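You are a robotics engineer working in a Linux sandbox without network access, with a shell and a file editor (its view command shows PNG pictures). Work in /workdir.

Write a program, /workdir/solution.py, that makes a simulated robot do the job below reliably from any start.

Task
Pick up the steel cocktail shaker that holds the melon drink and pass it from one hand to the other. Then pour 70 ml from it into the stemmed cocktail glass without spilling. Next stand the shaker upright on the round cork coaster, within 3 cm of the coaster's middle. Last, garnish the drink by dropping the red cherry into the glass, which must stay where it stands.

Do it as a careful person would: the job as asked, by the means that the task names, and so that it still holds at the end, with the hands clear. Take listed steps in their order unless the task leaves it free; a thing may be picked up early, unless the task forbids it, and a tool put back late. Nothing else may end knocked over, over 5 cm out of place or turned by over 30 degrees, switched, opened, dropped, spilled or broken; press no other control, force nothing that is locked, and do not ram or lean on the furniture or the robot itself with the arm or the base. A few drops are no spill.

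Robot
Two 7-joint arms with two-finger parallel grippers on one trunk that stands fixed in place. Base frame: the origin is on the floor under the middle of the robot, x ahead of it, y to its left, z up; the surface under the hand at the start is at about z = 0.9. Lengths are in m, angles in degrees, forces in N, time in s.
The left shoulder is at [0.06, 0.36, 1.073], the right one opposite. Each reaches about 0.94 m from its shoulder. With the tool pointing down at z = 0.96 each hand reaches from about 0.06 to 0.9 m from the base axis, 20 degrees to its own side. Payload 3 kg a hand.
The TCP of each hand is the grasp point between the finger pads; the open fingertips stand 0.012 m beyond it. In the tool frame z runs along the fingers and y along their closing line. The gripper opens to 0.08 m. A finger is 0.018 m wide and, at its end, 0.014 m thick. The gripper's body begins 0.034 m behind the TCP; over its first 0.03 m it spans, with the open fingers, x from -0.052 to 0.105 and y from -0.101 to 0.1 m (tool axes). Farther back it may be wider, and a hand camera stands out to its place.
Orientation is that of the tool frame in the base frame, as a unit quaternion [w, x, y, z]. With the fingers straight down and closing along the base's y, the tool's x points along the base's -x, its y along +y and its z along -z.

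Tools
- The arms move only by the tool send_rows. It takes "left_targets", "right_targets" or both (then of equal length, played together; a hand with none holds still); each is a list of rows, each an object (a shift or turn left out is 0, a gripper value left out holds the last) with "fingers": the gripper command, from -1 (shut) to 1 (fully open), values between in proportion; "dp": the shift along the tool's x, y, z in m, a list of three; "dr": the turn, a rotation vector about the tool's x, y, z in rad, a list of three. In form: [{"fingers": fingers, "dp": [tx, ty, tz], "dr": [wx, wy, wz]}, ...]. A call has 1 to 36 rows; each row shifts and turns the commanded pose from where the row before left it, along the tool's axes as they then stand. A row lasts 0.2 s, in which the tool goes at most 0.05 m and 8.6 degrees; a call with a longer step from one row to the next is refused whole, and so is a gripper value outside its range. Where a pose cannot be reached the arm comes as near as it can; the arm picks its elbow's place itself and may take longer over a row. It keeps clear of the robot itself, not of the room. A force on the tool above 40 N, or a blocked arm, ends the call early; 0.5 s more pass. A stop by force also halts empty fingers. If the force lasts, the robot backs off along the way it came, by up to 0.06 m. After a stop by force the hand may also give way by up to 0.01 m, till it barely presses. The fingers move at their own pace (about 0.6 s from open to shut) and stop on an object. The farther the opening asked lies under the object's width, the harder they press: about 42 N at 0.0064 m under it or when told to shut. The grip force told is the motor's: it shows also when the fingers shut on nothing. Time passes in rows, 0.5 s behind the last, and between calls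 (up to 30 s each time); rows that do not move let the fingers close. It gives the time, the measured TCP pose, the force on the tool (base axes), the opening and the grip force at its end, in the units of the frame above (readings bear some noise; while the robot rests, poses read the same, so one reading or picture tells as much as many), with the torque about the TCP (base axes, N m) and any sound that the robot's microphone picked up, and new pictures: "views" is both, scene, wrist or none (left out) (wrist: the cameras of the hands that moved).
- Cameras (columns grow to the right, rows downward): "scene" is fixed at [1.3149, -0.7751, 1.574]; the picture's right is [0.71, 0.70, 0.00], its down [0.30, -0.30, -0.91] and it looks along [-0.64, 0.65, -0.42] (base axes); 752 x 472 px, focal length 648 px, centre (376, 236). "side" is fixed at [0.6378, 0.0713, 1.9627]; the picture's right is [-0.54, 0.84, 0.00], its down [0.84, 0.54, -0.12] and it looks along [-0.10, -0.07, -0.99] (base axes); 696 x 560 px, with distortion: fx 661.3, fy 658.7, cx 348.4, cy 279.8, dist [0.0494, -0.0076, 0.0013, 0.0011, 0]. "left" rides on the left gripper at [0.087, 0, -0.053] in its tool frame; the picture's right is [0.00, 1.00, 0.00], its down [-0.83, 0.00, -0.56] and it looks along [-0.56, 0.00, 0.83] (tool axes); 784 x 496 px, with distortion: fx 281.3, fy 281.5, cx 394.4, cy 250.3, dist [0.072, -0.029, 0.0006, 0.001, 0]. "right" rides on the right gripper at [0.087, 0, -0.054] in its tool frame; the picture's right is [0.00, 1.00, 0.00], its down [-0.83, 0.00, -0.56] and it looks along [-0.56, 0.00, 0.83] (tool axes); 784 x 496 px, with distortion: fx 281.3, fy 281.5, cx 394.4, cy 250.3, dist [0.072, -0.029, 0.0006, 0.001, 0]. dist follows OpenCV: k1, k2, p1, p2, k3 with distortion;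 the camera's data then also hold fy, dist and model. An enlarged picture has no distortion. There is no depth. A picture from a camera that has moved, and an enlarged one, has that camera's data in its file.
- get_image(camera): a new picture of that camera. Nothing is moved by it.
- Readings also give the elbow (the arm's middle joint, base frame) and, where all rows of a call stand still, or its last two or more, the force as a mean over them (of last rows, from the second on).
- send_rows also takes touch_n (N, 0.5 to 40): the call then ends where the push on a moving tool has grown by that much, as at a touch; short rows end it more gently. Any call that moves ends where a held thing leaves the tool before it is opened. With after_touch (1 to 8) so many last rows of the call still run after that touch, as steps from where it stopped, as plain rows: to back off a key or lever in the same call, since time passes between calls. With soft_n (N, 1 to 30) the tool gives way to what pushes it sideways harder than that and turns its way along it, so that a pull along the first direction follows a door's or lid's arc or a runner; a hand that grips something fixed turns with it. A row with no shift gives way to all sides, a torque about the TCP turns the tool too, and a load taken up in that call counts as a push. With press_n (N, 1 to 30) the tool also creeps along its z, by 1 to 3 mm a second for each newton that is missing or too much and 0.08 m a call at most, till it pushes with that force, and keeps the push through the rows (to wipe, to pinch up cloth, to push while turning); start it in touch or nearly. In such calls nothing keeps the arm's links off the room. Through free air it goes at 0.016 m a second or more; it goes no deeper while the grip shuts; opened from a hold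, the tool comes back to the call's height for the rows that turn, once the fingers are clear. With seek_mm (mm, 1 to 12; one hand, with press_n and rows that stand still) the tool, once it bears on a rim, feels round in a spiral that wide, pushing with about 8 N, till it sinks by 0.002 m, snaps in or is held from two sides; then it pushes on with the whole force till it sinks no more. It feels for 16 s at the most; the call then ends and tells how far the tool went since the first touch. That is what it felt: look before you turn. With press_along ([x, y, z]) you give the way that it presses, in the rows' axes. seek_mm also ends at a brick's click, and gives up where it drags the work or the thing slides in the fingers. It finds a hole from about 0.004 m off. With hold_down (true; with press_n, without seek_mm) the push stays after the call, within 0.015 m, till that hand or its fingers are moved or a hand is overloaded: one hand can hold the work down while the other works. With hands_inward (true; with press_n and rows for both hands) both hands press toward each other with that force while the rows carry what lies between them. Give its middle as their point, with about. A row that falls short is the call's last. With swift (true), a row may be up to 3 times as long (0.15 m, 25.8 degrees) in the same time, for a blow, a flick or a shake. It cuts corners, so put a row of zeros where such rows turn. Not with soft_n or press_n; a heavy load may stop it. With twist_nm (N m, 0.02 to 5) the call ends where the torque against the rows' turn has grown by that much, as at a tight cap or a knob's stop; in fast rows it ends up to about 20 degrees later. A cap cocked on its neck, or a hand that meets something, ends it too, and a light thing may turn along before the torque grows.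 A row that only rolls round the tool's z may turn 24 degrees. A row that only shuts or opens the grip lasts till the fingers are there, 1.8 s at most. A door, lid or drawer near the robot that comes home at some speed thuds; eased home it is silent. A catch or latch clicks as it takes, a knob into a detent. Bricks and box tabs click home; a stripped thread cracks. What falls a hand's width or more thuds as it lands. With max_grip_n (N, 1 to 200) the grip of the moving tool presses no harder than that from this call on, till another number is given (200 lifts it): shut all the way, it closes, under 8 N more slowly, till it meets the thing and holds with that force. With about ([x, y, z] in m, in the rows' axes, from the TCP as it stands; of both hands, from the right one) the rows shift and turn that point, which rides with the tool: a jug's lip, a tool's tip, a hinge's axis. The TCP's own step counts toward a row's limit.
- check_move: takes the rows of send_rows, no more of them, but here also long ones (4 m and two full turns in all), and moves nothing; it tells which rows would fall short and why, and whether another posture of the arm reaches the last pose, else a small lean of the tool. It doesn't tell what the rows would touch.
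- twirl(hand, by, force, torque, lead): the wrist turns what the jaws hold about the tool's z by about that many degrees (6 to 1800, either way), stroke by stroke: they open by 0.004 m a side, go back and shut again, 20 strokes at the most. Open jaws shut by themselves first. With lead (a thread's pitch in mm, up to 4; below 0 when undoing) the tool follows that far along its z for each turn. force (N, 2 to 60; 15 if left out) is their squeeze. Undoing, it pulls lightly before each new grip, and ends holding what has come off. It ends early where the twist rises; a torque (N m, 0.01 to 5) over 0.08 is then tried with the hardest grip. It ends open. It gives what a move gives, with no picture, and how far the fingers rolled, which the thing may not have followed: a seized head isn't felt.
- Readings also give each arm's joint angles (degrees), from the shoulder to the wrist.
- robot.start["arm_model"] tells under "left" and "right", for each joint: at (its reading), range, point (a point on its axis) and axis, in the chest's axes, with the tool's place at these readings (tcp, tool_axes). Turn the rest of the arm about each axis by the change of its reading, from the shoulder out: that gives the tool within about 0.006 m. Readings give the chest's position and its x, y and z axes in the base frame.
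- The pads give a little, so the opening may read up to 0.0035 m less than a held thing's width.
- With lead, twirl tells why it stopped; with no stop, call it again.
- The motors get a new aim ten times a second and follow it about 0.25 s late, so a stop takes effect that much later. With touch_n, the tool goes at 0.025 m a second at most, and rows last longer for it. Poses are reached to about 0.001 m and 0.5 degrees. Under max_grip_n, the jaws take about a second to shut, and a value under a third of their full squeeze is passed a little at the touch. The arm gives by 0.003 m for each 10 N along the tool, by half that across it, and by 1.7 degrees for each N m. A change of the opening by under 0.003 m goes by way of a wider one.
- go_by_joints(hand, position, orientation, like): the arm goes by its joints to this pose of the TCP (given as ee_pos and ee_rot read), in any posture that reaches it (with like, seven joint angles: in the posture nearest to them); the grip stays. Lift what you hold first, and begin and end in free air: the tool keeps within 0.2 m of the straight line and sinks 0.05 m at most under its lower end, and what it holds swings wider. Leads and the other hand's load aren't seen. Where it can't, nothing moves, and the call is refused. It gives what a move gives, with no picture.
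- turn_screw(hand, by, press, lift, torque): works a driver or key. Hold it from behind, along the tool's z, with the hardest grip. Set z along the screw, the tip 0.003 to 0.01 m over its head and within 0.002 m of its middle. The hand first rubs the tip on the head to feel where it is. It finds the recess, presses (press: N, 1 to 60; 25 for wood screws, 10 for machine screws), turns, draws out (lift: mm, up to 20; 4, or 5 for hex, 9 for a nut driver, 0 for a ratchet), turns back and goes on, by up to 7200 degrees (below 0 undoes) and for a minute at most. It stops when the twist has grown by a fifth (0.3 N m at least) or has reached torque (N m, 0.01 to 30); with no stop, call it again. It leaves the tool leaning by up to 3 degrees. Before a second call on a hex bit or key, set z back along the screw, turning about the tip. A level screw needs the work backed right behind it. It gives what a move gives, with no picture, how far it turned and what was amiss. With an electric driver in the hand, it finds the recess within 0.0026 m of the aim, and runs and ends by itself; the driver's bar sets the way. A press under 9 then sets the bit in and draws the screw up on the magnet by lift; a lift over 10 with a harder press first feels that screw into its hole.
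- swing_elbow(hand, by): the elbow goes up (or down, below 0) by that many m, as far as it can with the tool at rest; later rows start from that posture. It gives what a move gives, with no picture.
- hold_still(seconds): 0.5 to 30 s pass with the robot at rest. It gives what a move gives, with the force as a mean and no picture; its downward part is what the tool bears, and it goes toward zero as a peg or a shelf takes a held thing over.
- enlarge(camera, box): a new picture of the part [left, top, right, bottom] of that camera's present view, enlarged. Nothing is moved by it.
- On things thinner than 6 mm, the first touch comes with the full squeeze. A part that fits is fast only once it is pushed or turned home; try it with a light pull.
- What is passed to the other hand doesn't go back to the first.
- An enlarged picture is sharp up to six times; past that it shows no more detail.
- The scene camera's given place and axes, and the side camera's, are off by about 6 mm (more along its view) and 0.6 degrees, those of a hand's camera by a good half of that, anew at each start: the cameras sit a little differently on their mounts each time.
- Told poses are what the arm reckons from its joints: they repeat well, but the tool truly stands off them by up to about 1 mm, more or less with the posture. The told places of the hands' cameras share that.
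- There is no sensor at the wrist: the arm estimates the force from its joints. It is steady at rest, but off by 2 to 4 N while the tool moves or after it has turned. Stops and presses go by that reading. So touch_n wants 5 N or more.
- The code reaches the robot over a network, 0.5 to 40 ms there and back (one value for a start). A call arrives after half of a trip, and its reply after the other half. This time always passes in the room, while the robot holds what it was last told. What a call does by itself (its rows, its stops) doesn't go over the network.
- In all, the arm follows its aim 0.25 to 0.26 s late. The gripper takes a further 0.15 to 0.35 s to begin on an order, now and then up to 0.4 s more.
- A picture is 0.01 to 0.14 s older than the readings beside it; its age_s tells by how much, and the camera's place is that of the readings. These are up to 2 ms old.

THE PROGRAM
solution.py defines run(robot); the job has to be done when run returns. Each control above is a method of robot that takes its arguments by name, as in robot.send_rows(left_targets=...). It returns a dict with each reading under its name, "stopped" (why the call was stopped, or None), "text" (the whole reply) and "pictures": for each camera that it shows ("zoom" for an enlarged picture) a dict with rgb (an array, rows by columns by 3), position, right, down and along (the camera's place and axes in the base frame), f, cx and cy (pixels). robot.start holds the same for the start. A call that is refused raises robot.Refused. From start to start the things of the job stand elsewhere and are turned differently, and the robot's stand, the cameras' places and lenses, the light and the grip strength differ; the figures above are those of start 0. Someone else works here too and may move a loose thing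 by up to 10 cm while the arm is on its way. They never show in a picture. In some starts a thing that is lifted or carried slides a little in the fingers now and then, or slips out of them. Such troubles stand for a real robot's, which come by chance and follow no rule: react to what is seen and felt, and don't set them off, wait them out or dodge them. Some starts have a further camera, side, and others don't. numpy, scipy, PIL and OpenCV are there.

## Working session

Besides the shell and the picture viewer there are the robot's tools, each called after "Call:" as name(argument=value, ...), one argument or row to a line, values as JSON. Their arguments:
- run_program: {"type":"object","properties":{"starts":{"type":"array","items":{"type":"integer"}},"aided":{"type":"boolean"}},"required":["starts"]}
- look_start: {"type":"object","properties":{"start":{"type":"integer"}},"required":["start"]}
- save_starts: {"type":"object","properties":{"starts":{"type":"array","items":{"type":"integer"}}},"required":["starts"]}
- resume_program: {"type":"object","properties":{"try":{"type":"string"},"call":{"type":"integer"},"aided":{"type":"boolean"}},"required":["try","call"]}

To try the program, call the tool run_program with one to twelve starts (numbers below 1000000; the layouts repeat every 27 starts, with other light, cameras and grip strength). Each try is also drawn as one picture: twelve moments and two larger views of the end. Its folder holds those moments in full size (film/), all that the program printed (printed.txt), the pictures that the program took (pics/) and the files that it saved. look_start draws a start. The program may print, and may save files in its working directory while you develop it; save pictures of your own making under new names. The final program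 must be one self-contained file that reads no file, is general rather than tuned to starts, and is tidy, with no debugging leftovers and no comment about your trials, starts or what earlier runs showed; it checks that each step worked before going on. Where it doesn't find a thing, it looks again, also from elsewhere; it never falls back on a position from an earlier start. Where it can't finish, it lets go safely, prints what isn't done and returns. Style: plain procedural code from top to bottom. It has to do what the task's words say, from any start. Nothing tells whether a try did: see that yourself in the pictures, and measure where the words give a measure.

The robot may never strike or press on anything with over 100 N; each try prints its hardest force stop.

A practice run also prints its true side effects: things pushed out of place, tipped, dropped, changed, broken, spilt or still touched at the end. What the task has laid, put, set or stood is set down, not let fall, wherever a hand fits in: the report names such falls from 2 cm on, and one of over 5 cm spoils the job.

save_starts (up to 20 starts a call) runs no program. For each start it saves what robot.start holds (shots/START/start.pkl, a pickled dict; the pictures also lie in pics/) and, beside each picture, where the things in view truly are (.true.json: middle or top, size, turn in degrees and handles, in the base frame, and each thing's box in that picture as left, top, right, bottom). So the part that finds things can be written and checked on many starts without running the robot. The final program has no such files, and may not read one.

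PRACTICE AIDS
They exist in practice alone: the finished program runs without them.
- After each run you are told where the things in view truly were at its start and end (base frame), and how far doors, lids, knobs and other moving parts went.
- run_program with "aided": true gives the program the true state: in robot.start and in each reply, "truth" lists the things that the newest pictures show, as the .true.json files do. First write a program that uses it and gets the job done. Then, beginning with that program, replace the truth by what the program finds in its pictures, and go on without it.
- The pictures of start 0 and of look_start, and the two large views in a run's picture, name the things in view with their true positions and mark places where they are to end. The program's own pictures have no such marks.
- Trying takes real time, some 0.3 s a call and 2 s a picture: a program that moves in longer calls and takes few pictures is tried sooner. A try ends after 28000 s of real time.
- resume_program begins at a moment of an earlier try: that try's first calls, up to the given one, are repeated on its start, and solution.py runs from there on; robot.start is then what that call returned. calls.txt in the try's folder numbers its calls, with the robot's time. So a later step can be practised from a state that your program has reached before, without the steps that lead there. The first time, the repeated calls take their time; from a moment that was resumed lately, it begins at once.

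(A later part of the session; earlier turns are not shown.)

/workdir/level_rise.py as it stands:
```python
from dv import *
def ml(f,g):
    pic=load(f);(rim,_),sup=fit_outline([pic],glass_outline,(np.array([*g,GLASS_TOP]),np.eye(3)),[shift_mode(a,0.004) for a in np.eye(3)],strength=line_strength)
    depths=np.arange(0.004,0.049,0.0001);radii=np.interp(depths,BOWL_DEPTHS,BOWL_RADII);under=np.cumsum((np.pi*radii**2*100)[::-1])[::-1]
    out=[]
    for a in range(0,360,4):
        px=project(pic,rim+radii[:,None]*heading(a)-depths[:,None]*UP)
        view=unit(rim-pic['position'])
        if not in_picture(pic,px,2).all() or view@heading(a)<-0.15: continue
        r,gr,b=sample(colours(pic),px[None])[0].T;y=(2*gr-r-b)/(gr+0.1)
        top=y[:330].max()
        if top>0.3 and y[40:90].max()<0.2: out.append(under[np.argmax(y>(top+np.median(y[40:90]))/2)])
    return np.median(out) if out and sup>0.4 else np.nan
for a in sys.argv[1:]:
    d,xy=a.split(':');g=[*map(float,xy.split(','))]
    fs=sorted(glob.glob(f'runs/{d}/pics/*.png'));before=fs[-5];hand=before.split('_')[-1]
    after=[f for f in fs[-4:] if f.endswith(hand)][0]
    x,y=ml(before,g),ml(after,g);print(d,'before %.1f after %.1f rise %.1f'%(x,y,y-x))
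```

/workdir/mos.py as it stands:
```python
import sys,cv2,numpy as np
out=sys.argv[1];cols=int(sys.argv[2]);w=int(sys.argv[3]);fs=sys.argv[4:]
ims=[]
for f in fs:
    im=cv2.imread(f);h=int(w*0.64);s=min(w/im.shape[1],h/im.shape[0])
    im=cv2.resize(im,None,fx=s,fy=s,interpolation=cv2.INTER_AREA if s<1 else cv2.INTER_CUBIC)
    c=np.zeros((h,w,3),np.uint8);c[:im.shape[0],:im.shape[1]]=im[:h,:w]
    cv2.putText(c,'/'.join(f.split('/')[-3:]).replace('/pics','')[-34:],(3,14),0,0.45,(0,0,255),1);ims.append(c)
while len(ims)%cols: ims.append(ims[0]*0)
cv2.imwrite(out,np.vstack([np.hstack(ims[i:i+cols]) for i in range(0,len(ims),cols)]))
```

View /workdir/tmp/o.png

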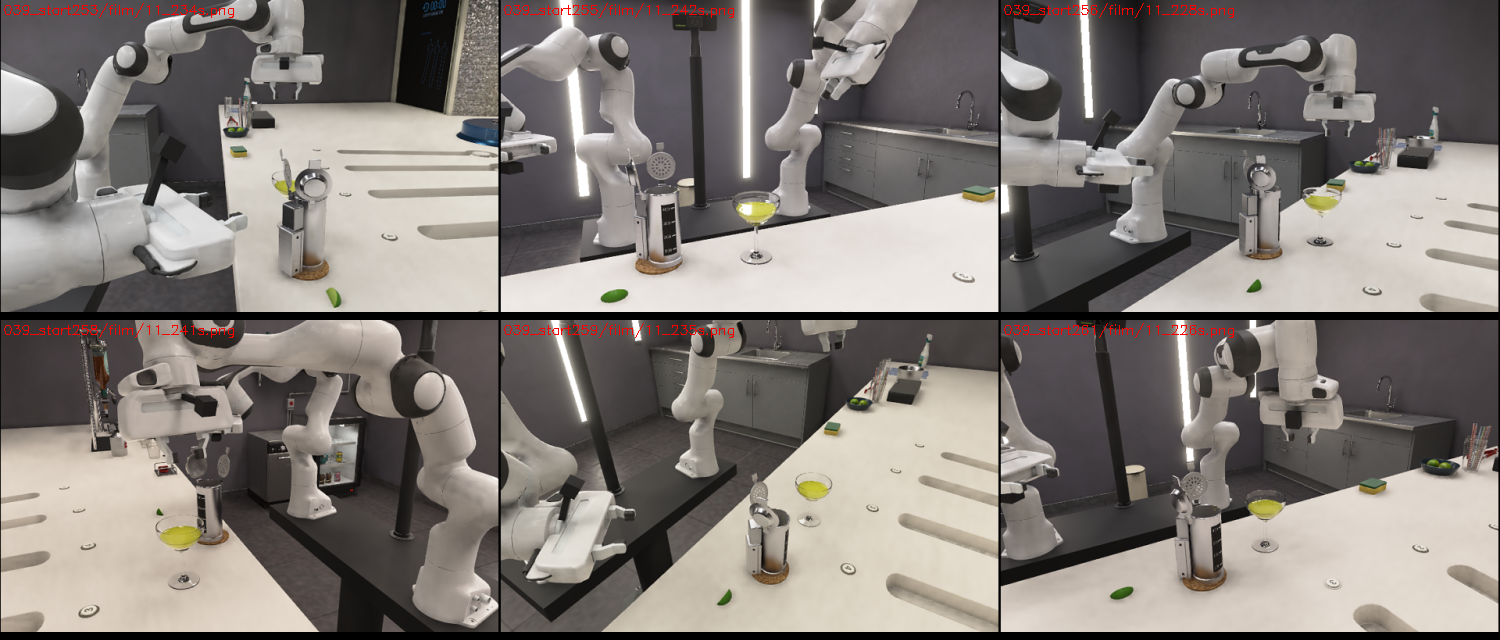

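Call:
run_program(
  starts=[263,264,265,266,267,268,269,270,271,272,273,274],
)

```text
start 263: the program ran to its end; ended at 228 s after 150 calls; force stops 0; side effects: none; picture: runs/040_start263/film.png
truly, at the start (base frame, m): right cocktail shaker middle [0.777, 0.122, 0.979], turned -90.0 degrees; cocktail glass middle [0.825, -0.024, 0.97], turned -34.0 degrees; coaster middle [0.772, -0.25, 0.903], turned -160.0 degrees; cocktail cherry middle [0.667, 0.074, 0.91], turned -31.0 degrees; right cocktail shaker lid middle [0.798, 0.166, 1.099], turned to 102.1 degrees (shut 0.0, open 104.0); right cocktail shaker strainer middle [0.792, 0.085, 1.105], turned to 102.0 degrees (shut 0.0, open 104.0)
truly, at the end (base frame, m): right cocktail shaker middle [0.763, -0.25, 0.985], turned 120.0 degrees; cocktail glass middle [0.825, -0.024, 0.97], turned -35.0 degrees; coaster middle [0.772, -0.25, 0.903], turned -160.0 degrees; cocktail cherry middle [0.837, -0.032, 1.003], turned -57.0 degrees; right cocktail shaker lid middle [0.766, -0.297, 1.105], turned to 99.7 degrees (shut 0.0, open 104.0); lime wedge middle [0.722, -0.4, 0.909], turned -90.0 degrees; right cocktail shaker strainer middle [0.73, -0.225, 1.111], turned to 102.7 degrees (shut 0.0, open 104.0); lane drive switch middle [0.663, -0.75, 0.915], turned to 90.0 degrees (shut 0.0, open 90.0)
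truly, parts that move: right cocktail shaker lid turns from 0 (shut) to 104 (open) degrees: 102.1 at the start, 99.3 to 102.9 on the way, 99.7 at the end; right cocktail shaker strainer turns from 0 (shut) to 104 (open) degrees: 102 at the start, 102 to 102.7 on the way, 102.7 at the end; third lane button slides from 0 (shut) to 3 (open) mm: -0 at the start, -0 to -0 on the way, -0 at the end; fourth lane button slides from 0 (shut) to 3 (open) mm: -0 at the start, -0 to -0 on the way, -0 at the end; second lane button slides from 0 (shut) to 3 (open) mm: -0 at the start, -0 to -0 on the way, -0 at the end; fifth lane button slides from 0 (shut) to 3 (open) mm: -0 at the start, -0 to -0 on the way, -0 at the end; lane drive switch turns from 0 (shut) to 90 (open) degrees: 90 at the start, 90 to 90 on the way, 90 at the end
The glass holds 69 ml.

start 264: the program ran to its end; ended at 218 s after 145 calls; force stops 0; side effects: none; picture: runs/040_start264/film.png
truly, at the start (base frame, m): right cocktail shaker middle [0.694, 0.393, 0.979], turned -90.0 degrees; cocktail glass middle [0.797, 0.081, 0.97], turned 111.0 degrees; coaster middle [0.68, -0.069, 0.903], turned -3.0 degrees; cocktail cherry middle [0.606, 0.105, 0.91], turned 56.0 degrees; right cocktail shaker strainer middle [0.709, 0.356, 1.105], turned to 102.0 degrees (shut 0.0, open 104.0); right cocktail shaker lid middle [0.715, 0.437, 1.099], turned to 102.1 degrees (shut 0.0, open 104.0)
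truly, at the end (base frame, m): right cocktail shaker middle [0.672, -0.074, 0.985], turned 141.0 degrees; cocktail glass middle [0.797, 0.081, 0.97], turned 111.0 degrees; coaster middle [0.68, -0.069, 0.903], turned -3.0 degrees; cocktail cherry middle [0.806, 0.084, 1.002], turned 104.0 degrees; right cocktail shaker lid middle [0.693, -0.117, 1.105], turned to 100.0 degrees (shut 0.0, open 104.0); right cocktail shaker strainer middle [0.633, -0.062, 1.111], turned to 102.7 degrees (shut 0.0, open 104.0); lime wedge middle [0.753, -0.3, 0.909], turned -90.0 degrees; third lane button middle [0.92, 0.289, 0.9], slid to -0.0 (shut 0.0, open 0.003)
truly, parts that move: right cocktail shaker strainer turns from 0 (shut) to 104 (open) degrees: 102 at the start, 102 to 102.7 on the way, 102.7 at the end; right cocktail shaker lid turns from 0 (shut) to 104 (open) degrees: 102.1 at the start, 99.7 to 102.8 on the way, 100 at the end; third lane button slides from 0 (shut) to 3 (open) mm: -0 at the start, -0 to -0 on the way, -0 at the end; second lane button slides from 0 (shut) to 3 (open) mm: -0 at the start, -0 to -0 on the way, -0 at the end; fourth lane button slides from 0 (shut) to 3 (open) mm: -0 at the start, -0 to -0 on the way, -0 at the end; fifth lane button slides from 0 (shut) to 3 (open) mm: -0 at the start, -0 to -0 on the way, -0 at the end
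The glass holds 69 ml.

start 265: the program ran to its end; ended at 243 s after 156 calls; force stops 0; side effects: none; picture: runs/040_start265/film.png
truly, at the start (base frame, m): right cocktail shaker middle [0.532, 0.267, 0.979], turned -90.0 degrees; cocktail glass middle [0.712, -0.073, 0.97], turned 167.0 degrees; coaster middle [0.723, -0.223, 0.903], turned 154.0 degrees; cocktail cherry middle [0.595, -0.009, 0.91], turned 98.0 degrees; right cocktail shaker strainer middle [0.547, 0.23, 1.105], turned to 102.0 degrees (shut 0.0, open 104.0); right cocktail shaker lid middle [0.553, 0.311, 1.099], turned to 102.1 degrees (shut 0.0, open 104.0)
truly, at the end (base frame, m): right cocktail shaker middle [0.714, -0.229, 0.985], turned 120.0 degrees; cocktail glass middle [0.712, -0.073, 0.97], turned 167.0 degrees; coaster middle [0.723, -0.223, 0.903], turned 154.0 degrees; right cocktail shaker lid middle [0.718, -0.276, 1.105], turned to 99.3 degrees (shut 0.0, open 104.0); lime wedge middle [0.66, -0.438, 0.909], turned -90.0 degrees; right cocktail shaker strainer middle [0.682, -0.204, 1.111], turned to 102.9 degrees (shut 0.0, open 104.0)
truly, parts that move: right cocktail shaker strainer turns from 0 (shut) to 104 (open) degrees: 102 at the start, 102 to 102.9 on the way, 102.9 at the end; right cocktail shaker lid turns from 0 (shut) to 104 (open) degrees: 102.1 at the start, 99 to 102.8 on the way, 99.3 at the end; third lane button slides from 0 (shut) to 3 (open) mm: -0 at the start, -0 to -0 on the way, -0 at the end; fourth lane button slides from 0 (shut) to 3 (open) mm: -0 at the start, -0 to -0 on the way, -0 at the end; fifth lane button slides from 0 (shut) to 3 (open) mm: -0 at the start, -0 to -0 on the way, -0 at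 the end
The glass holds 70 ml.

start 266: the program ran to its end; ended at 241 s after 156 calls; force stops 0; side effects: none; picture: runs/040_start266/film.png
truly, at the start (base frame, m): right cocktail shaker middle [0.759, -0.001, 0.979], turned -90.0 degrees; cocktail glass middle [0.748, -0.143, 0.97], turned 145.0 degrees; coaster middle [0.74, -0.351, 0.903], turned -40.0 degrees; cocktail cherry middle [0.651, -0.046, 0.91], turned -163.0 degrees; right cocktail shaker lid middle [0.78, 0.043, 1.099], turned to 102.1 degrees (shut 0.0, open 104.0); right cocktail shaker strainer middle [0.774, -0.038, 1.105], turned to 102.0 degrees (shut 0.0, open 104.0)
truly, at the end (base frame, m): right cocktail shaker middle [0.734, -0.353, 0.985], turned 120.0 degrees; cocktail glass middle [0.748, -0.143, 0.97], turned 145.0 degrees; coaster middle [0.74, -0.351, 0.903], turned -40.0 degrees; cocktail cherry middle [0.747, -0.153, 1.003], turned -38.0 degrees; right cocktail shaker lid middle [0.738, -0.4, 1.105], turned to 99.1 degrees (shut 0.0, open 104.0); lane drive switch middle [0.612, -0.7, 0.915], turned to 90.0 degrees (shut 0.0, open 90.0); right cocktail shaker strainer middle [0.702, -0.328, 1.111], turned to 102.6 degrees (shut 0.0, open 104.0); lime wedge middle [0.71, -0.467, 0.909], turned -90.0 degrees; bar spoon middle [0.552, -0.9, 0.904], turned -90.0 degrees
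truly, parts that move: right cocktail shaker lid turns from 0 (shut) to 104 (open) degrees: 102.1 at the start, 98.8 to 102.8 on the way, 99.1 at the end; right cocktail shaker strainer turns from 0 (shut) to 104 (open) degrees: 102 at the start, 102 to 102.6 on the way, 102.6 at the end; fourth lane button slides from 0 (shut) to 3 (open) mm: -0 at the start, -0 to -0 on the way, -0 at the end; third lane button slides from 0 (shut) to 3 (open) mm: -0 at the start, -0 to -0 on the way, -0 at the end; fifth lane button slides from 0 (shut) to 3 (open) mm: -0 at the start, -0 to -0 on the way, -0 at the end; lane drive switch turns from 0 (shut) to 90 (open) degrees: 90 at the start, 90 to 90 on the way, 90 at the end; sixth lane button slides from 0 (shut) to 3 (open) mm: -0 at the start, -0 to -0 on the way, -0 at the end
The glass holds 69 ml.

start 267: the program ran to its end; ended at 242 s after 155 calls; force stops 0; side effects: none; picture: runs/040_start267/film.png
truly, at the start (base frame, m): right cocktail shaker middle [0.777, 0.336, 0.979], turned -90.0 degrees; cocktail glass middle [0.84, -0.083, 0.97], turned -61.0 degrees; coaster middle [0.644, -0.033, 0.903], turned -32.0 degrees; cocktail cherry middle [0.807, 0.158, 0.91], turned -65.0 degrees
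truly, at the end (base frame, m): right cocktail shaker middle [0.637, -0.036, 0.985], turned 140.0 degrees; cocktail glass middle [0.84, -0.083, 0.97], turned -61.0 degrees; coaster middle [0.644, -0.033, 0.903], turned -32.0 degrees; cocktail cherry middle [0.842, -0.093, 1.002], turned -59.0 degrees; right cocktail shaker lid middle [0.657, -0.079, 1.105], turned to 99.4 degrees (shut 0.0, open 104.0); right cocktail shaker strainer middle [0.598, -0.024, 1.111], turned to 102.7 degrees (shut 0.0, open 104.0); lime wedge middle [0.76, -0.322, 0.909], turned -90.0 degrees; third lane button middle [0.97, 0.189, 0.9], slid to -0.0 (shut 0.0, open 0.003)
truly, parts that move: right cocktail shaker lid turns from 0 (shut) to 104 (open) degrees: 102.1 at the start, 99.1 to 102.8 on the way, 99.4 at the end; right cocktail shaker strainer turns from 0 (shut) to 104 (open) degrees: 102 at the start, 102 to 102.7 on the way, 102.7 at the end; second lane button slides from 0 (shut) to 3 (open) mm: -0 at the start, -0 to -0 on the way, -0 at the end; third lane button slides from 0 (shut) to 3 (open) mm: -0 at the start, -0 to -0 on the way, -0 at the end; fourth lane button slides from 0 (shut) to 3 (open) mm: -0 at the start, -0 to -0 on the way, -0 at the end; fifth lane button slides from 0 (shut) to 3 (open) mm: -0 at the start, -0 to -0 on the way, -0 at the end
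The glass holds 69 ml.

start 268: the program ran to its end; ended at 230 s after 150 calls; force stops 0; side effects: none; picture: runs/040_start268/film.png
truly, at the start (base frame, m): right cocktail shaker middle [0.57, 0.432, 0.979], turned -90.0 degrees; cocktail glass middle [0.717, 0.141, 0.97], turned 27.0 degrees; coaster middle [0.626, -0.058, 0.903], turned -22.0 degrees; cocktail cherry middle [0.697, 0.297, 0.91], turned -92.0 degrees; right cocktail shaker strainer middle [0.585, 0.395, 1.105], turned to 102.0 degrees (shut 0.0, open 104.0); right cocktail shaker lid middle [0.591, 0.476, 1.099], turned to 102.1 degrees (shut 0.0, open 104.0)
truly, at the end (base frame, m): right cocktail shaker middle [0.622, -0.062, 0.985], turned 140.0 degrees; cocktail glass middle [0.717, 0.141, 0.97], turned 27.0 degrees; coaster middle [0.627, -0.057, 0.903], turned -21.0 degrees; right cocktail shaker lid middle [0.642, -0.105, 1.105], turned to 99.5 degrees (shut 0.0, open 104.0); right cocktail shaker strainer middle [0.583, -0.05, 1.111], turned to 102.7 degrees (shut 0.0, open 104.0); lime wedge middle [0.71, -0.219, 0.909], turned -90.0 degrees; third lane button middle [0.92, 0.239, 0.9], slid to -0.0 (shut 0.0, open 0.003)
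truly, parts that move: right cocktail shaker strainer turns from 0 (shut) to 104 (open) degrees: 102 at the start, 102 to 102.7 on the way, 102.7 at the end; right cocktail shaker lid turns from 0 (shut) to 104 (open) degrees: 102.1 at the start, 99.2 to 102.8 on the way, 99.5 at the end; second lane button slides from 0 (shut) to 3 (open) mm: -0 at the start, -0 to -0 on the way, -0 at the end; third lane button slides from 0 (shut) to 3 (open) mm: -0 at the start, -0 to -0 on the way, -0 at the end; fourth lane button slides from 0 (shut) to 3 (open) mm: -0 at the start, -0 to -0 on the way, -0 at the end
The glass holds 69 ml.

start 269: the program ran to its end; ended at 240 s after 156 calls; force stops 0; side effects: none; picture: runs/040_start269/film.png
truly, at the start (base frame, m): right cocktail shaker middle [0.774, 0.211, 0.979], turned -90.0 degrees; cocktail glass middle [0.667, -0.035, 0.97], turned 160.0 degrees; coaster middle [0.673, -0.191, 0.903], turned 99.0 degrees; cocktail cherry middle [0.619, 0.069, 0.91], turned -123.0 degrees; right cocktail shaker strainer middle [0.789, 0.174, 1.105], turned to 102.0 degrees (shut 0.0, open 104.0)
truly, at the end (base frame, m): right cocktail shaker middle [0.662, -0.19, 0.985], turned 130.0 degrees; cocktail glass middle [0.667, -0.035, 0.97], turned 160.0 degrees; coaster middle [0.674, -0.191, 0.903], turned 99.0 degrees; right cocktail shaker lid middle [0.675, -0.236, 1.105], turned to 99.6 degrees (shut 0.0, open 104.0); right cocktail shaker strainer middle [0.626, -0.172, 1.111], turned to 102.9 degrees (shut 0.0, open 104.0); lime wedge middle [0.667, -0.3, 0.909], turned -90.0 degrees
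truly, parts that move: right cocktail shaker strainer turns from 0 (shut) to 104 (open) degrees: 102 at the start, 102 to 102.9 on the way, 102.9 at the end; right cocktail shaker lid turns from 0 (shut) to 104 (open) degrees: 102.1 at the start, 99.3 to 103.1 on the way, 99.6 at the end; third lane button slides from 0 (shut) to 3 (open) mm: -0 at the start, -0 to -0 on the way, -0 at the end; fourth lane button slides from 0 (shut) to 3 (open) mm: -0 at the start, -0 to -0 on the way, -0 at the end; second lane button slides from 0 (shut) to 3 (open) mm: -0 at the start, -0 to -0 on the way, -0 at the end; fifth lane button slides from 0 (shut) to 3 (open) mm: -0 at the start, -0 to -0 on the way, -0 at the end; lane drive switch turns from 0 (shut) to 90 (open) degrees: 90 at the start, 90 to 90 on the way, 90 at the end
The glass holds 71 ml.

start 270: the program ran to its end; ended at 232 s after 155 calls; force stops 0; side effects: none; picture: runs/040_start270/film.png
truly, at the start (base frame, m): right cocktail shaker middle [0.682, 0.238, 0.979], turned -90.0 degrees; cocktail glass middle [0.772, 0.073, 0.97], turned -81.0 degrees; coaster middle [0.638, -0.175, 0.903], turned 19.0 degrees; cocktail cherry middle [0.55, 0.15, 0.91], turned -37.0 degrees; right cocktail shaker lid middle [0.703, 0.282, 1.099], turned to 102.1 degrees (shut 0.0, open 104.0); right cocktail shaker strainer middle [0.697, 0.201, 1.105], turned to 102.0 degrees (shut 0.0, open 104.0)
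truly, at the end (base frame, m): right cocktail shaker middle [0.632, -0.178, 0.985], turned 130.0 degrees; cocktail glass middle [0.772, 0.073, 0.97], turned -81.0 degrees; coaster middle [0.638, -0.175, 0.903], turned 19.0 degrees; cocktail cherry middle [0.761, 0.074, 1.003], turned -1.0 degrees; right cocktail shaker lid middle [0.644, -0.224, 1.105], turned to 99.3 degrees (shut 0.0, open 104.0); right cocktail shaker strainer middle [0.596, -0.159, 1.111], turned to 102.5 degrees (shut 0.0, open 104.0); third lane button middle [0.92, 0.289, 0.9], slid to -0.0 (shut 0.0, open 0.003); lime wedge middle [0.761, -0.3, 0.909], turned -90.0 degrees; fourth lane button middle [0.926, -0.004, 0.9], slid to -0.0 (shut 0.0, open 0.003)
truly, parts that move: right cocktail shaker lid turns from 0 (shut) to 104 (open) degrees: 102.1 at the start, 99 to 102.8 on the way, 99.3 at the end; right cocktail shaker strainer turns from 0 (shut) to 104 (open) degrees: 102 at the start, 101.8 to 102.5 on the way, 102.5 at the end; third lane button slides from 0 (shut) to 3 (open) mm: -0 at the start, -0 to -0 on the way, -0 at the end; fourth lane button slides from 0 (shut) to 3 (open) mm: -0 at the start, -0 to -0 on the way, -0 at the end; fifth lane button slides from 0 (shut) to 3 (open) mm: -0 at the start, -0 to -0 on the way, -0 at the end; lane drive switch turns from 0 (shut) to 90 (open) degrees: 90 at the start, 90 to 90 on the way, 90 at the end
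The glass holds 70 ml.

start 271: the program ran to its end; ended at 235 s after 150 calls; force stops 0; side effects: none; picture: runs/040_start271/film.png
truly, at the start (base frame, m): right cocktail shaker middle [0.749, 0.199, 0.979], turned -90.0 degrees; cocktail glass middle [0.763, -0.106, 0.97], turned 139.0 degrees; coaster middle [0.582, -0.23, 0.903], turned -128.0 degrees; cocktail cherry middle [0.648, -0.047, 0.91], turned -3.0 degrees; right cocktail shaker strainer middle [0.764, 0.162, 1.105], turned to 102.0 degrees (shut 0.0, open 104.0); right cocktail shaker lid middle [0.77, 0.243, 1.099], turned to 102.1 degrees (shut 0.0, open 104.0); lime wedge middle [0.71, -0.433, 0.909], turned -90.0 degrees
truly, at the end (base frame, m): right cocktail shaker middle [0.577, -0.236, 0.985], turned 160.0 degrees; cocktail glass middle [0.763, -0.106, 0.97], turned 139.0 degrees; coaster middle [0.582, -0.23, 0.903], turned -128.0 degrees; cocktail cherry middle [0.762, -0.108, 1.003], turned -107.0 degrees; right cocktail shaker lid middle [0.611, -0.27, 1.105], turned to 100.7 degrees (shut 0.0, open 104.0); right cocktail shaker strainer middle [0.536, -0.238, 1.111], turned to 103.1 degrees (shut 0.0, open 104.0); lane drive switch middle [0.612, -0.75, 0.915], turned to 90.0 degrees (shut 0.0, open 90.0); lime wedge middle [0.71, -0.433, 0.909], turned -90.0 degrees
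truly, parts that move: right cocktail shaker strainer turns from 0 (shut) to 104 (open) degrees: 102 at the start, 101.8 to 103.1 on the way, 103.1 at the end; right cocktail shaker lid turns from 0 (shut) to 104 (open) degrees: 102.1 at the start, 100.4 to 103.9 on the way, 100.7 at the end; third lane button slides from 0 (shut) to 3 (open) mm: -0 at the start, -0 to -0 on the way, -0 at the end; fourth lane button slides from 0 (shut) to 3 (open) mm: -0 at the start, -0 to -0 on the way, -0 at the end; second lane button slides from 0 (shut) to 3 (open) mm: -0 at the start, -0 to -0 on the way, -0 at the end; fifth lane button slides from 0 (shut) to 3 (open) mm: -0 at the start, -0 to -0 on the way, -0 at the end; lane drive switch turns from 0 (shut) to 90 (open) degrees: 90 at the start, 90 to 90 on the way, 90 at the end
The glass holds 70 ml.

start 272: the program ran to its end; ended at 234 s after 155 calls; force stops 0; side effects: none; picture: runs/040_start272/film.png
truly, at the start (base frame, m): right cocktail shaker middle [0.652, 0.413, 0.979], turned -90.0 degrees; cocktail glass middle [0.84, 0.114, 0.97], turned -100.0 degrees; coaster middle [0.853, -0.189, 0.903], turned -111.0 degrees; cocktail cherry middle [0.763, 0.317, 0.91], turned 48.0 degrees; right cocktail shaker strainer middle [0.667, 0.376, 1.105], turned to 102.0 degrees (shut 0.0, open 104.0); right cocktail shaker lid middle [0.673, 0.457, 1.099], turned to 102.1 degrees (shut 0.0, open 104.0)
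truly, at the end (base frame, m): right cocktail shaker middle [0.846, -0.192, 0.985], turned 120.0 degrees; cocktail glass middle [0.84, 0.114, 0.97], turned -100.0 degrees; coaster middle [0.854, -0.189, 0.903], turned -112.0 degrees; right cocktail shaker lid middle [0.85, -0.24, 1.105], turned to 99.4 degrees (shut 0.0, open 104.0); right cocktail shaker strainer middle [0.813, -0.168, 1.111], turned to 102.9 degrees (shut 0.0, open 104.0); lime wedge middle [0.76, -0.263, 0.909], turned -90.0 degrees; lane drive switch middle [0.663, -0.65, 0.915], turned to 90.0 degrees (shut 0.0, open 90.0); third lane button middle [0.97, 0.289, 0.9], slid to -0.0 (shut 0.0, open 0.003); second lane button middle [0.992, 0.584, 0.9], slid to -0.0 (shut 0.0, open 0.003); fifth lane button middle [1.009, -0.296, 0.9], slid to -0.0 (shut 0.0, open 0.003)
truly, parts that move: right cocktail shaker strainer turns from 0 (shut) to 104 (open) degrees: 102 at the start, 102 to 102.9 on the way, 102.9 at the end; right cocktail shaker lid turns from 0 (shut) to 104 (open) degrees: 102.1 at the start, 99.1 to 102.9 on the way, 99.4 at the end; third lane button slides from 0 (shut) to 3 (open) mm: -0 at the start, -0 to -0 on the way, -0 at the end; second lane button slides from 0 (shut) to 3 (open) mm: -0 at the start, -0 to -0 on the way, -0 at the end; fourth lane button slides from 0 (shut) to 3 (open) mm: -0 at the start, -0 to -0 on the way, -0 at the end; fifth lane button slides from 0 (shut) to 3 (open) mm: -0 at the start, -0 to -0 on the way, -0 at the end; lane drive switch turns from 0 (shut) to 90 (open) degrees: 90 at the start, 90 to 90 on the way, 90 at the end
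The glass holds 71 ml.

start 273: the program ran to its end; ended at 232 s after 150 calls; force stops 0; side effects: none; picture: runs/040_start273/film.png
truly, at the start (base frame, m): right cocktail shaker middle [0.531, 0.358, 0.979], turned -90.0 degrees; cocktail glass middle [0.67, -0.003, 0.97], turned -37.0 degrees; coaster middle [0.694, -0.377, 0.903], turned 116.0 degrees; cocktail cherry middle [0.531, 0.033, 0.91], turned -47.0 degrees; right cocktail shaker strainer middle [0.546, 0.321, 1.105], turned to 102.0 degrees (shut 0.0, open 104.0); right cocktail shaker lid middle [0.552, 0.402, 1.099], turned to 102.1 degrees (shut 0.0, open 104.0)
truly, at the end (base frame, m): right cocktail shaker middle [0.681, -0.374, 0.985], turned 120.0 degrees; cocktail glass middle [0.67, -0.003, 0.97], turned -37.0 degrees; coaster middle [0.694, -0.377, 0.903], turned 116.0 degrees; right cocktail shaker lid middle [0.684, -0.421, 1.105], turned to 99.4 degrees (shut 0.0, open 104.0); lane drive switch middle [0.563, -0.7, 0.915], turned to 90.0 degrees (shut 0.0, open 90.0); right cocktail shaker strainer middle [0.648, -0.349, 1.111], turned to 102.8 degrees (shut 0.0, open 104.0); lime wedge middle [0.591, -0.35, 0.909], turned -90.0 degrees; bar spoon middle [0.502, -0.9, 0.904], turned -90.0 degrees; fourth lane button middle [0.876, -0.054, 0.9], slid to -0.0 (shut 0.0, open 0.003); third lane button middle [0.87, 0.239, 0.9], slid to -0.0 (shut 0.0, open 0.003)
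truly, parts that move: right cocktail shaker strainer turns from 0 (shut) to 104 (open) degrees: 102 at the start, 102 to 102.8 on the way, 102.8 at the end; right cocktail shaker lid turns from 0 (shut) to 104 (open) degrees: 102.1 at the start, 99 to 102.6 on the way, 99.4 at the end; third lane button slides from 0 (shut) to 3 (open) mm: -0 at the start, -0 to -0 on the way, -0 at the end; second lane button slides from 0 (shut) to 3 (open) mm: -0 at the start, -0 to -0 on the way, -0 at the end; fourth lane button slides from 0 (shut) to 3 (open) mm: -0 at the start, -0 to -0 on the way, -0 at the end; fifth lane button slides from 0 (shut) to 3 (open) mm: -0 at the start, -0 to -0 on the way, -0 at the end; lane drive switch turns from 0 (shut) to 90 (open) degrees: 90 at the start, 90 to 90 on the way, 90 at the end; sixth lane button slides from 0 (shut) to 3 (open) mm: -0 at the start, -0 to -0 on the way, -0 at the end
The glass holds 69 ml.

start 274: the program ran to its end; ended at 226 s after 156 calls; force stops 0; side effects: none; picture: runs/040_start274/film.png
truly, at the start (base frame, m): right cocktail shaker middle [0.712, 0.21, 0.979], turned -90.0 degrees; cocktail glass middle [0.841, 0.056, 0.97], turned 24.0 degrees; coaster middle [0.684, -0.051, 0.903], turned 98.0 degrees; cocktail cherry middle [0.728, 0.086, 0.91], turned 60.0 degrees; right cocktail shaker lid middle [0.733, 0.254, 1.099], turned to 102.1 degrees (shut 0.0, open 104.0); right cocktail shaker strainer middle [0.727, 0.173, 1.105], turned to 102.0 degrees (shut 0.0, open 104.0)
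truly, at the end (base frame, m): right cocktail shaker middle [0.68, -0.051, 0.985], turned 141.0 degrees; cocktail glass middle [0.841, 0.056, 0.97], turned 24.0 degrees; coaster middle [0.685, -0.05, 0.903], turned 98.0 degrees; right cocktail shaker lid middle [0.701, -0.094, 1.105], turned to 99.6 degrees (shut 0.0, open 104.0); right cocktail shaker strainer middle [0.641, -0.039, 1.111], turned to 102.7 degrees (shut 0.0, open 104.0); lime wedge middle [0.76, -0.26, 0.909], turned -90.0 degrees; third lane button middle [0.97, 0.239, 0.9], slid to -0.0 (shut 0.0, open 0.003)
truly, parts that move: right cocktail shaker lid turns from 0 (shut) to 104 (open) degrees: 102.1 at the start, 99.3 to 102.7 on the way, 99.6 at the end; right cocktail shaker strainer turns from 0 (shut) to 104 (open) degrees: 102 at the start, 102 to 102.7 on the way, 102.7 at the end; third lane button slides from 0 (shut) to 3 (open) mm: -0 at the start, -0 to -0 on the way, -0 at the end; fourth lane button slides from 0 (shut) to 3 (open) mm: -0 at the start, -0 to -0 on the way, -0 at the end; fifth lane button slides from 0 (shut) to 3 (open) mm: -0 at the start, -0 to -0 on the way, -0 at the end; second lane button slides from 0 (shut) to 3 (open) mm: -0 at the start, -0 to -0 on the way, -0 at the end
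The glass holds 70 ml.
```

```bash
cd /workdir && md5sum solution.py good_v4.py; export OMP_NUM_THREADS=1; python3 level_rise.py 040_start265:0.712,-0.073 040_start268:0.717,0.141 040_start269:0.667,-0.035 040_start272:0.84,0.114 040_start273:0.67,-0.003 040_start274:0.841,0.056; cat runs/039_*/printed.txt runs/040_*/printed.txt | sort | uniq -c; for d in runs/039_* runs/040_*; do cmp -s $d/solution.py solution.py || echo "differs $d"; done; python3 mos.py tmp/o.png 3 500 runs/040_start{265,268,269,272,273,274}/film/11_*.png; awk 'length>120' solution.py | wc -l; grep -c "#" solution.py; grep -n "#" solution.py | cut -c1-130
```

```text
b37990703243fc3fcc3e19598680487a  solution.py
b37990703243fc3fcc3e19598680487a  good_v4.py
040_start265 before 71.5 after 81.8 rise 10.3
040_start268 before 70.9 after 79.1 rise 8.2
040_start269 before 71.5 after 80.0 rise 8.5
040_start272 before 70.3 after 79.7 rise 9.4
040_start273 before 71.5 after 80.3 rise 8.8
040_start274 before 72.1 after 81.5 rise 9.4
     11 The glass holds 69 ml.
     10 The glass holds 70 ml.
      3 The glass holds 71 ml.
0
19
21:# The shaker's frame: origin under the barrel's middle, z up its axis, x toward the block.
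26:# The inside of the glass's bowl: its radius at depths under the rim.
37:# The fingers' azimuth and pitch.
46:# ---------------------------------------------------------------- geometry
124:# ---------------------------------------------------------------- pictures
220:# ---------------------------------------------------------------- outlines and their fit to pictures
395:# ---------------------------------------------------------------- searching the bar top
489:# ---------------------------------------------------------------- a model of the arms
549:# ---------------------------------------------------------------- keeping clear
551:# Balls are rows (x, y, z, radius). Obstacles are upright drums with rounded edges:
552:# rows (x, y, radius, bottom, top, rounding).
641:# ---------------------------------------------------------------- moving
781:# ---------------------------------------------------------------- looking
975:    if jumps.max() < 0.25:  # no level line: little drink, or a choppy one
990:# ---------------------------------------------------------------- picking the shaker up and passing it on
1183:# ---------------------------------------------------------------- pouring
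1274:# ---------------------------------------------------------------- standing the shaker down
1367:# ---------------------------------------------------------------- the cherry
1483:# ---------------------------------------------------------------- the whole job
```

View /workdir/tmp/o.png

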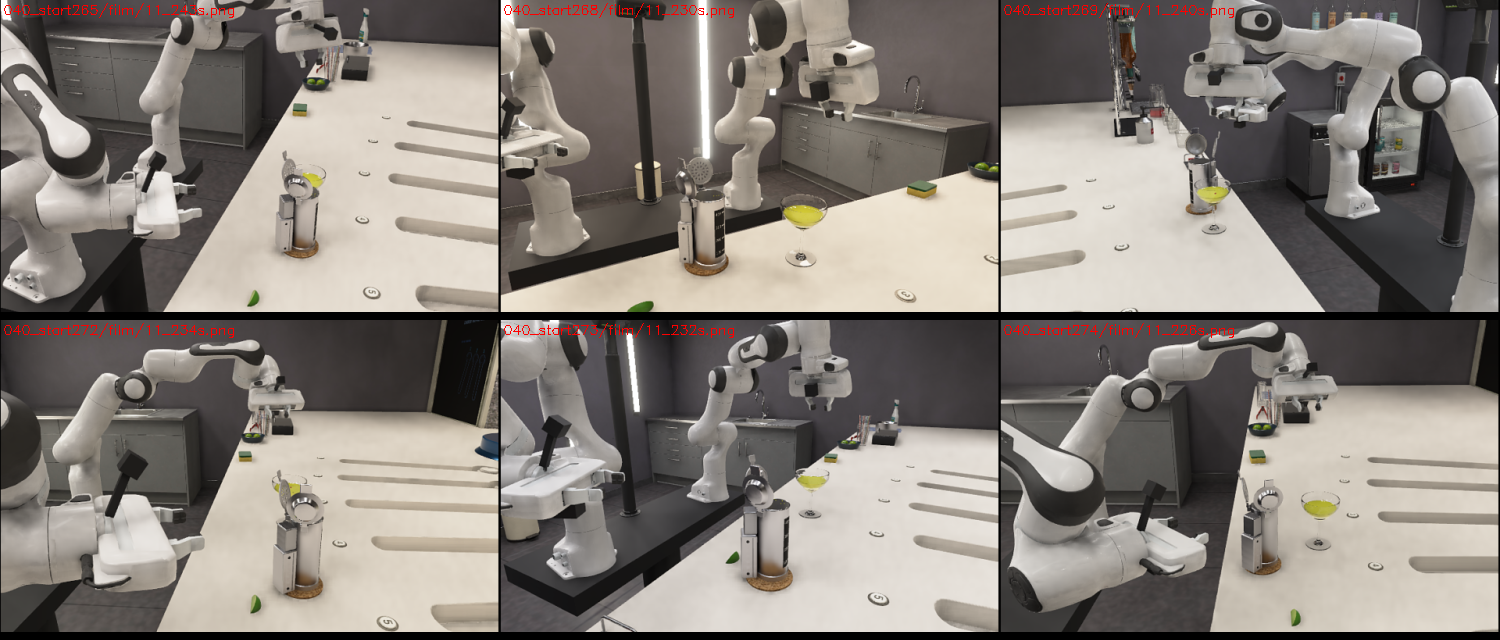

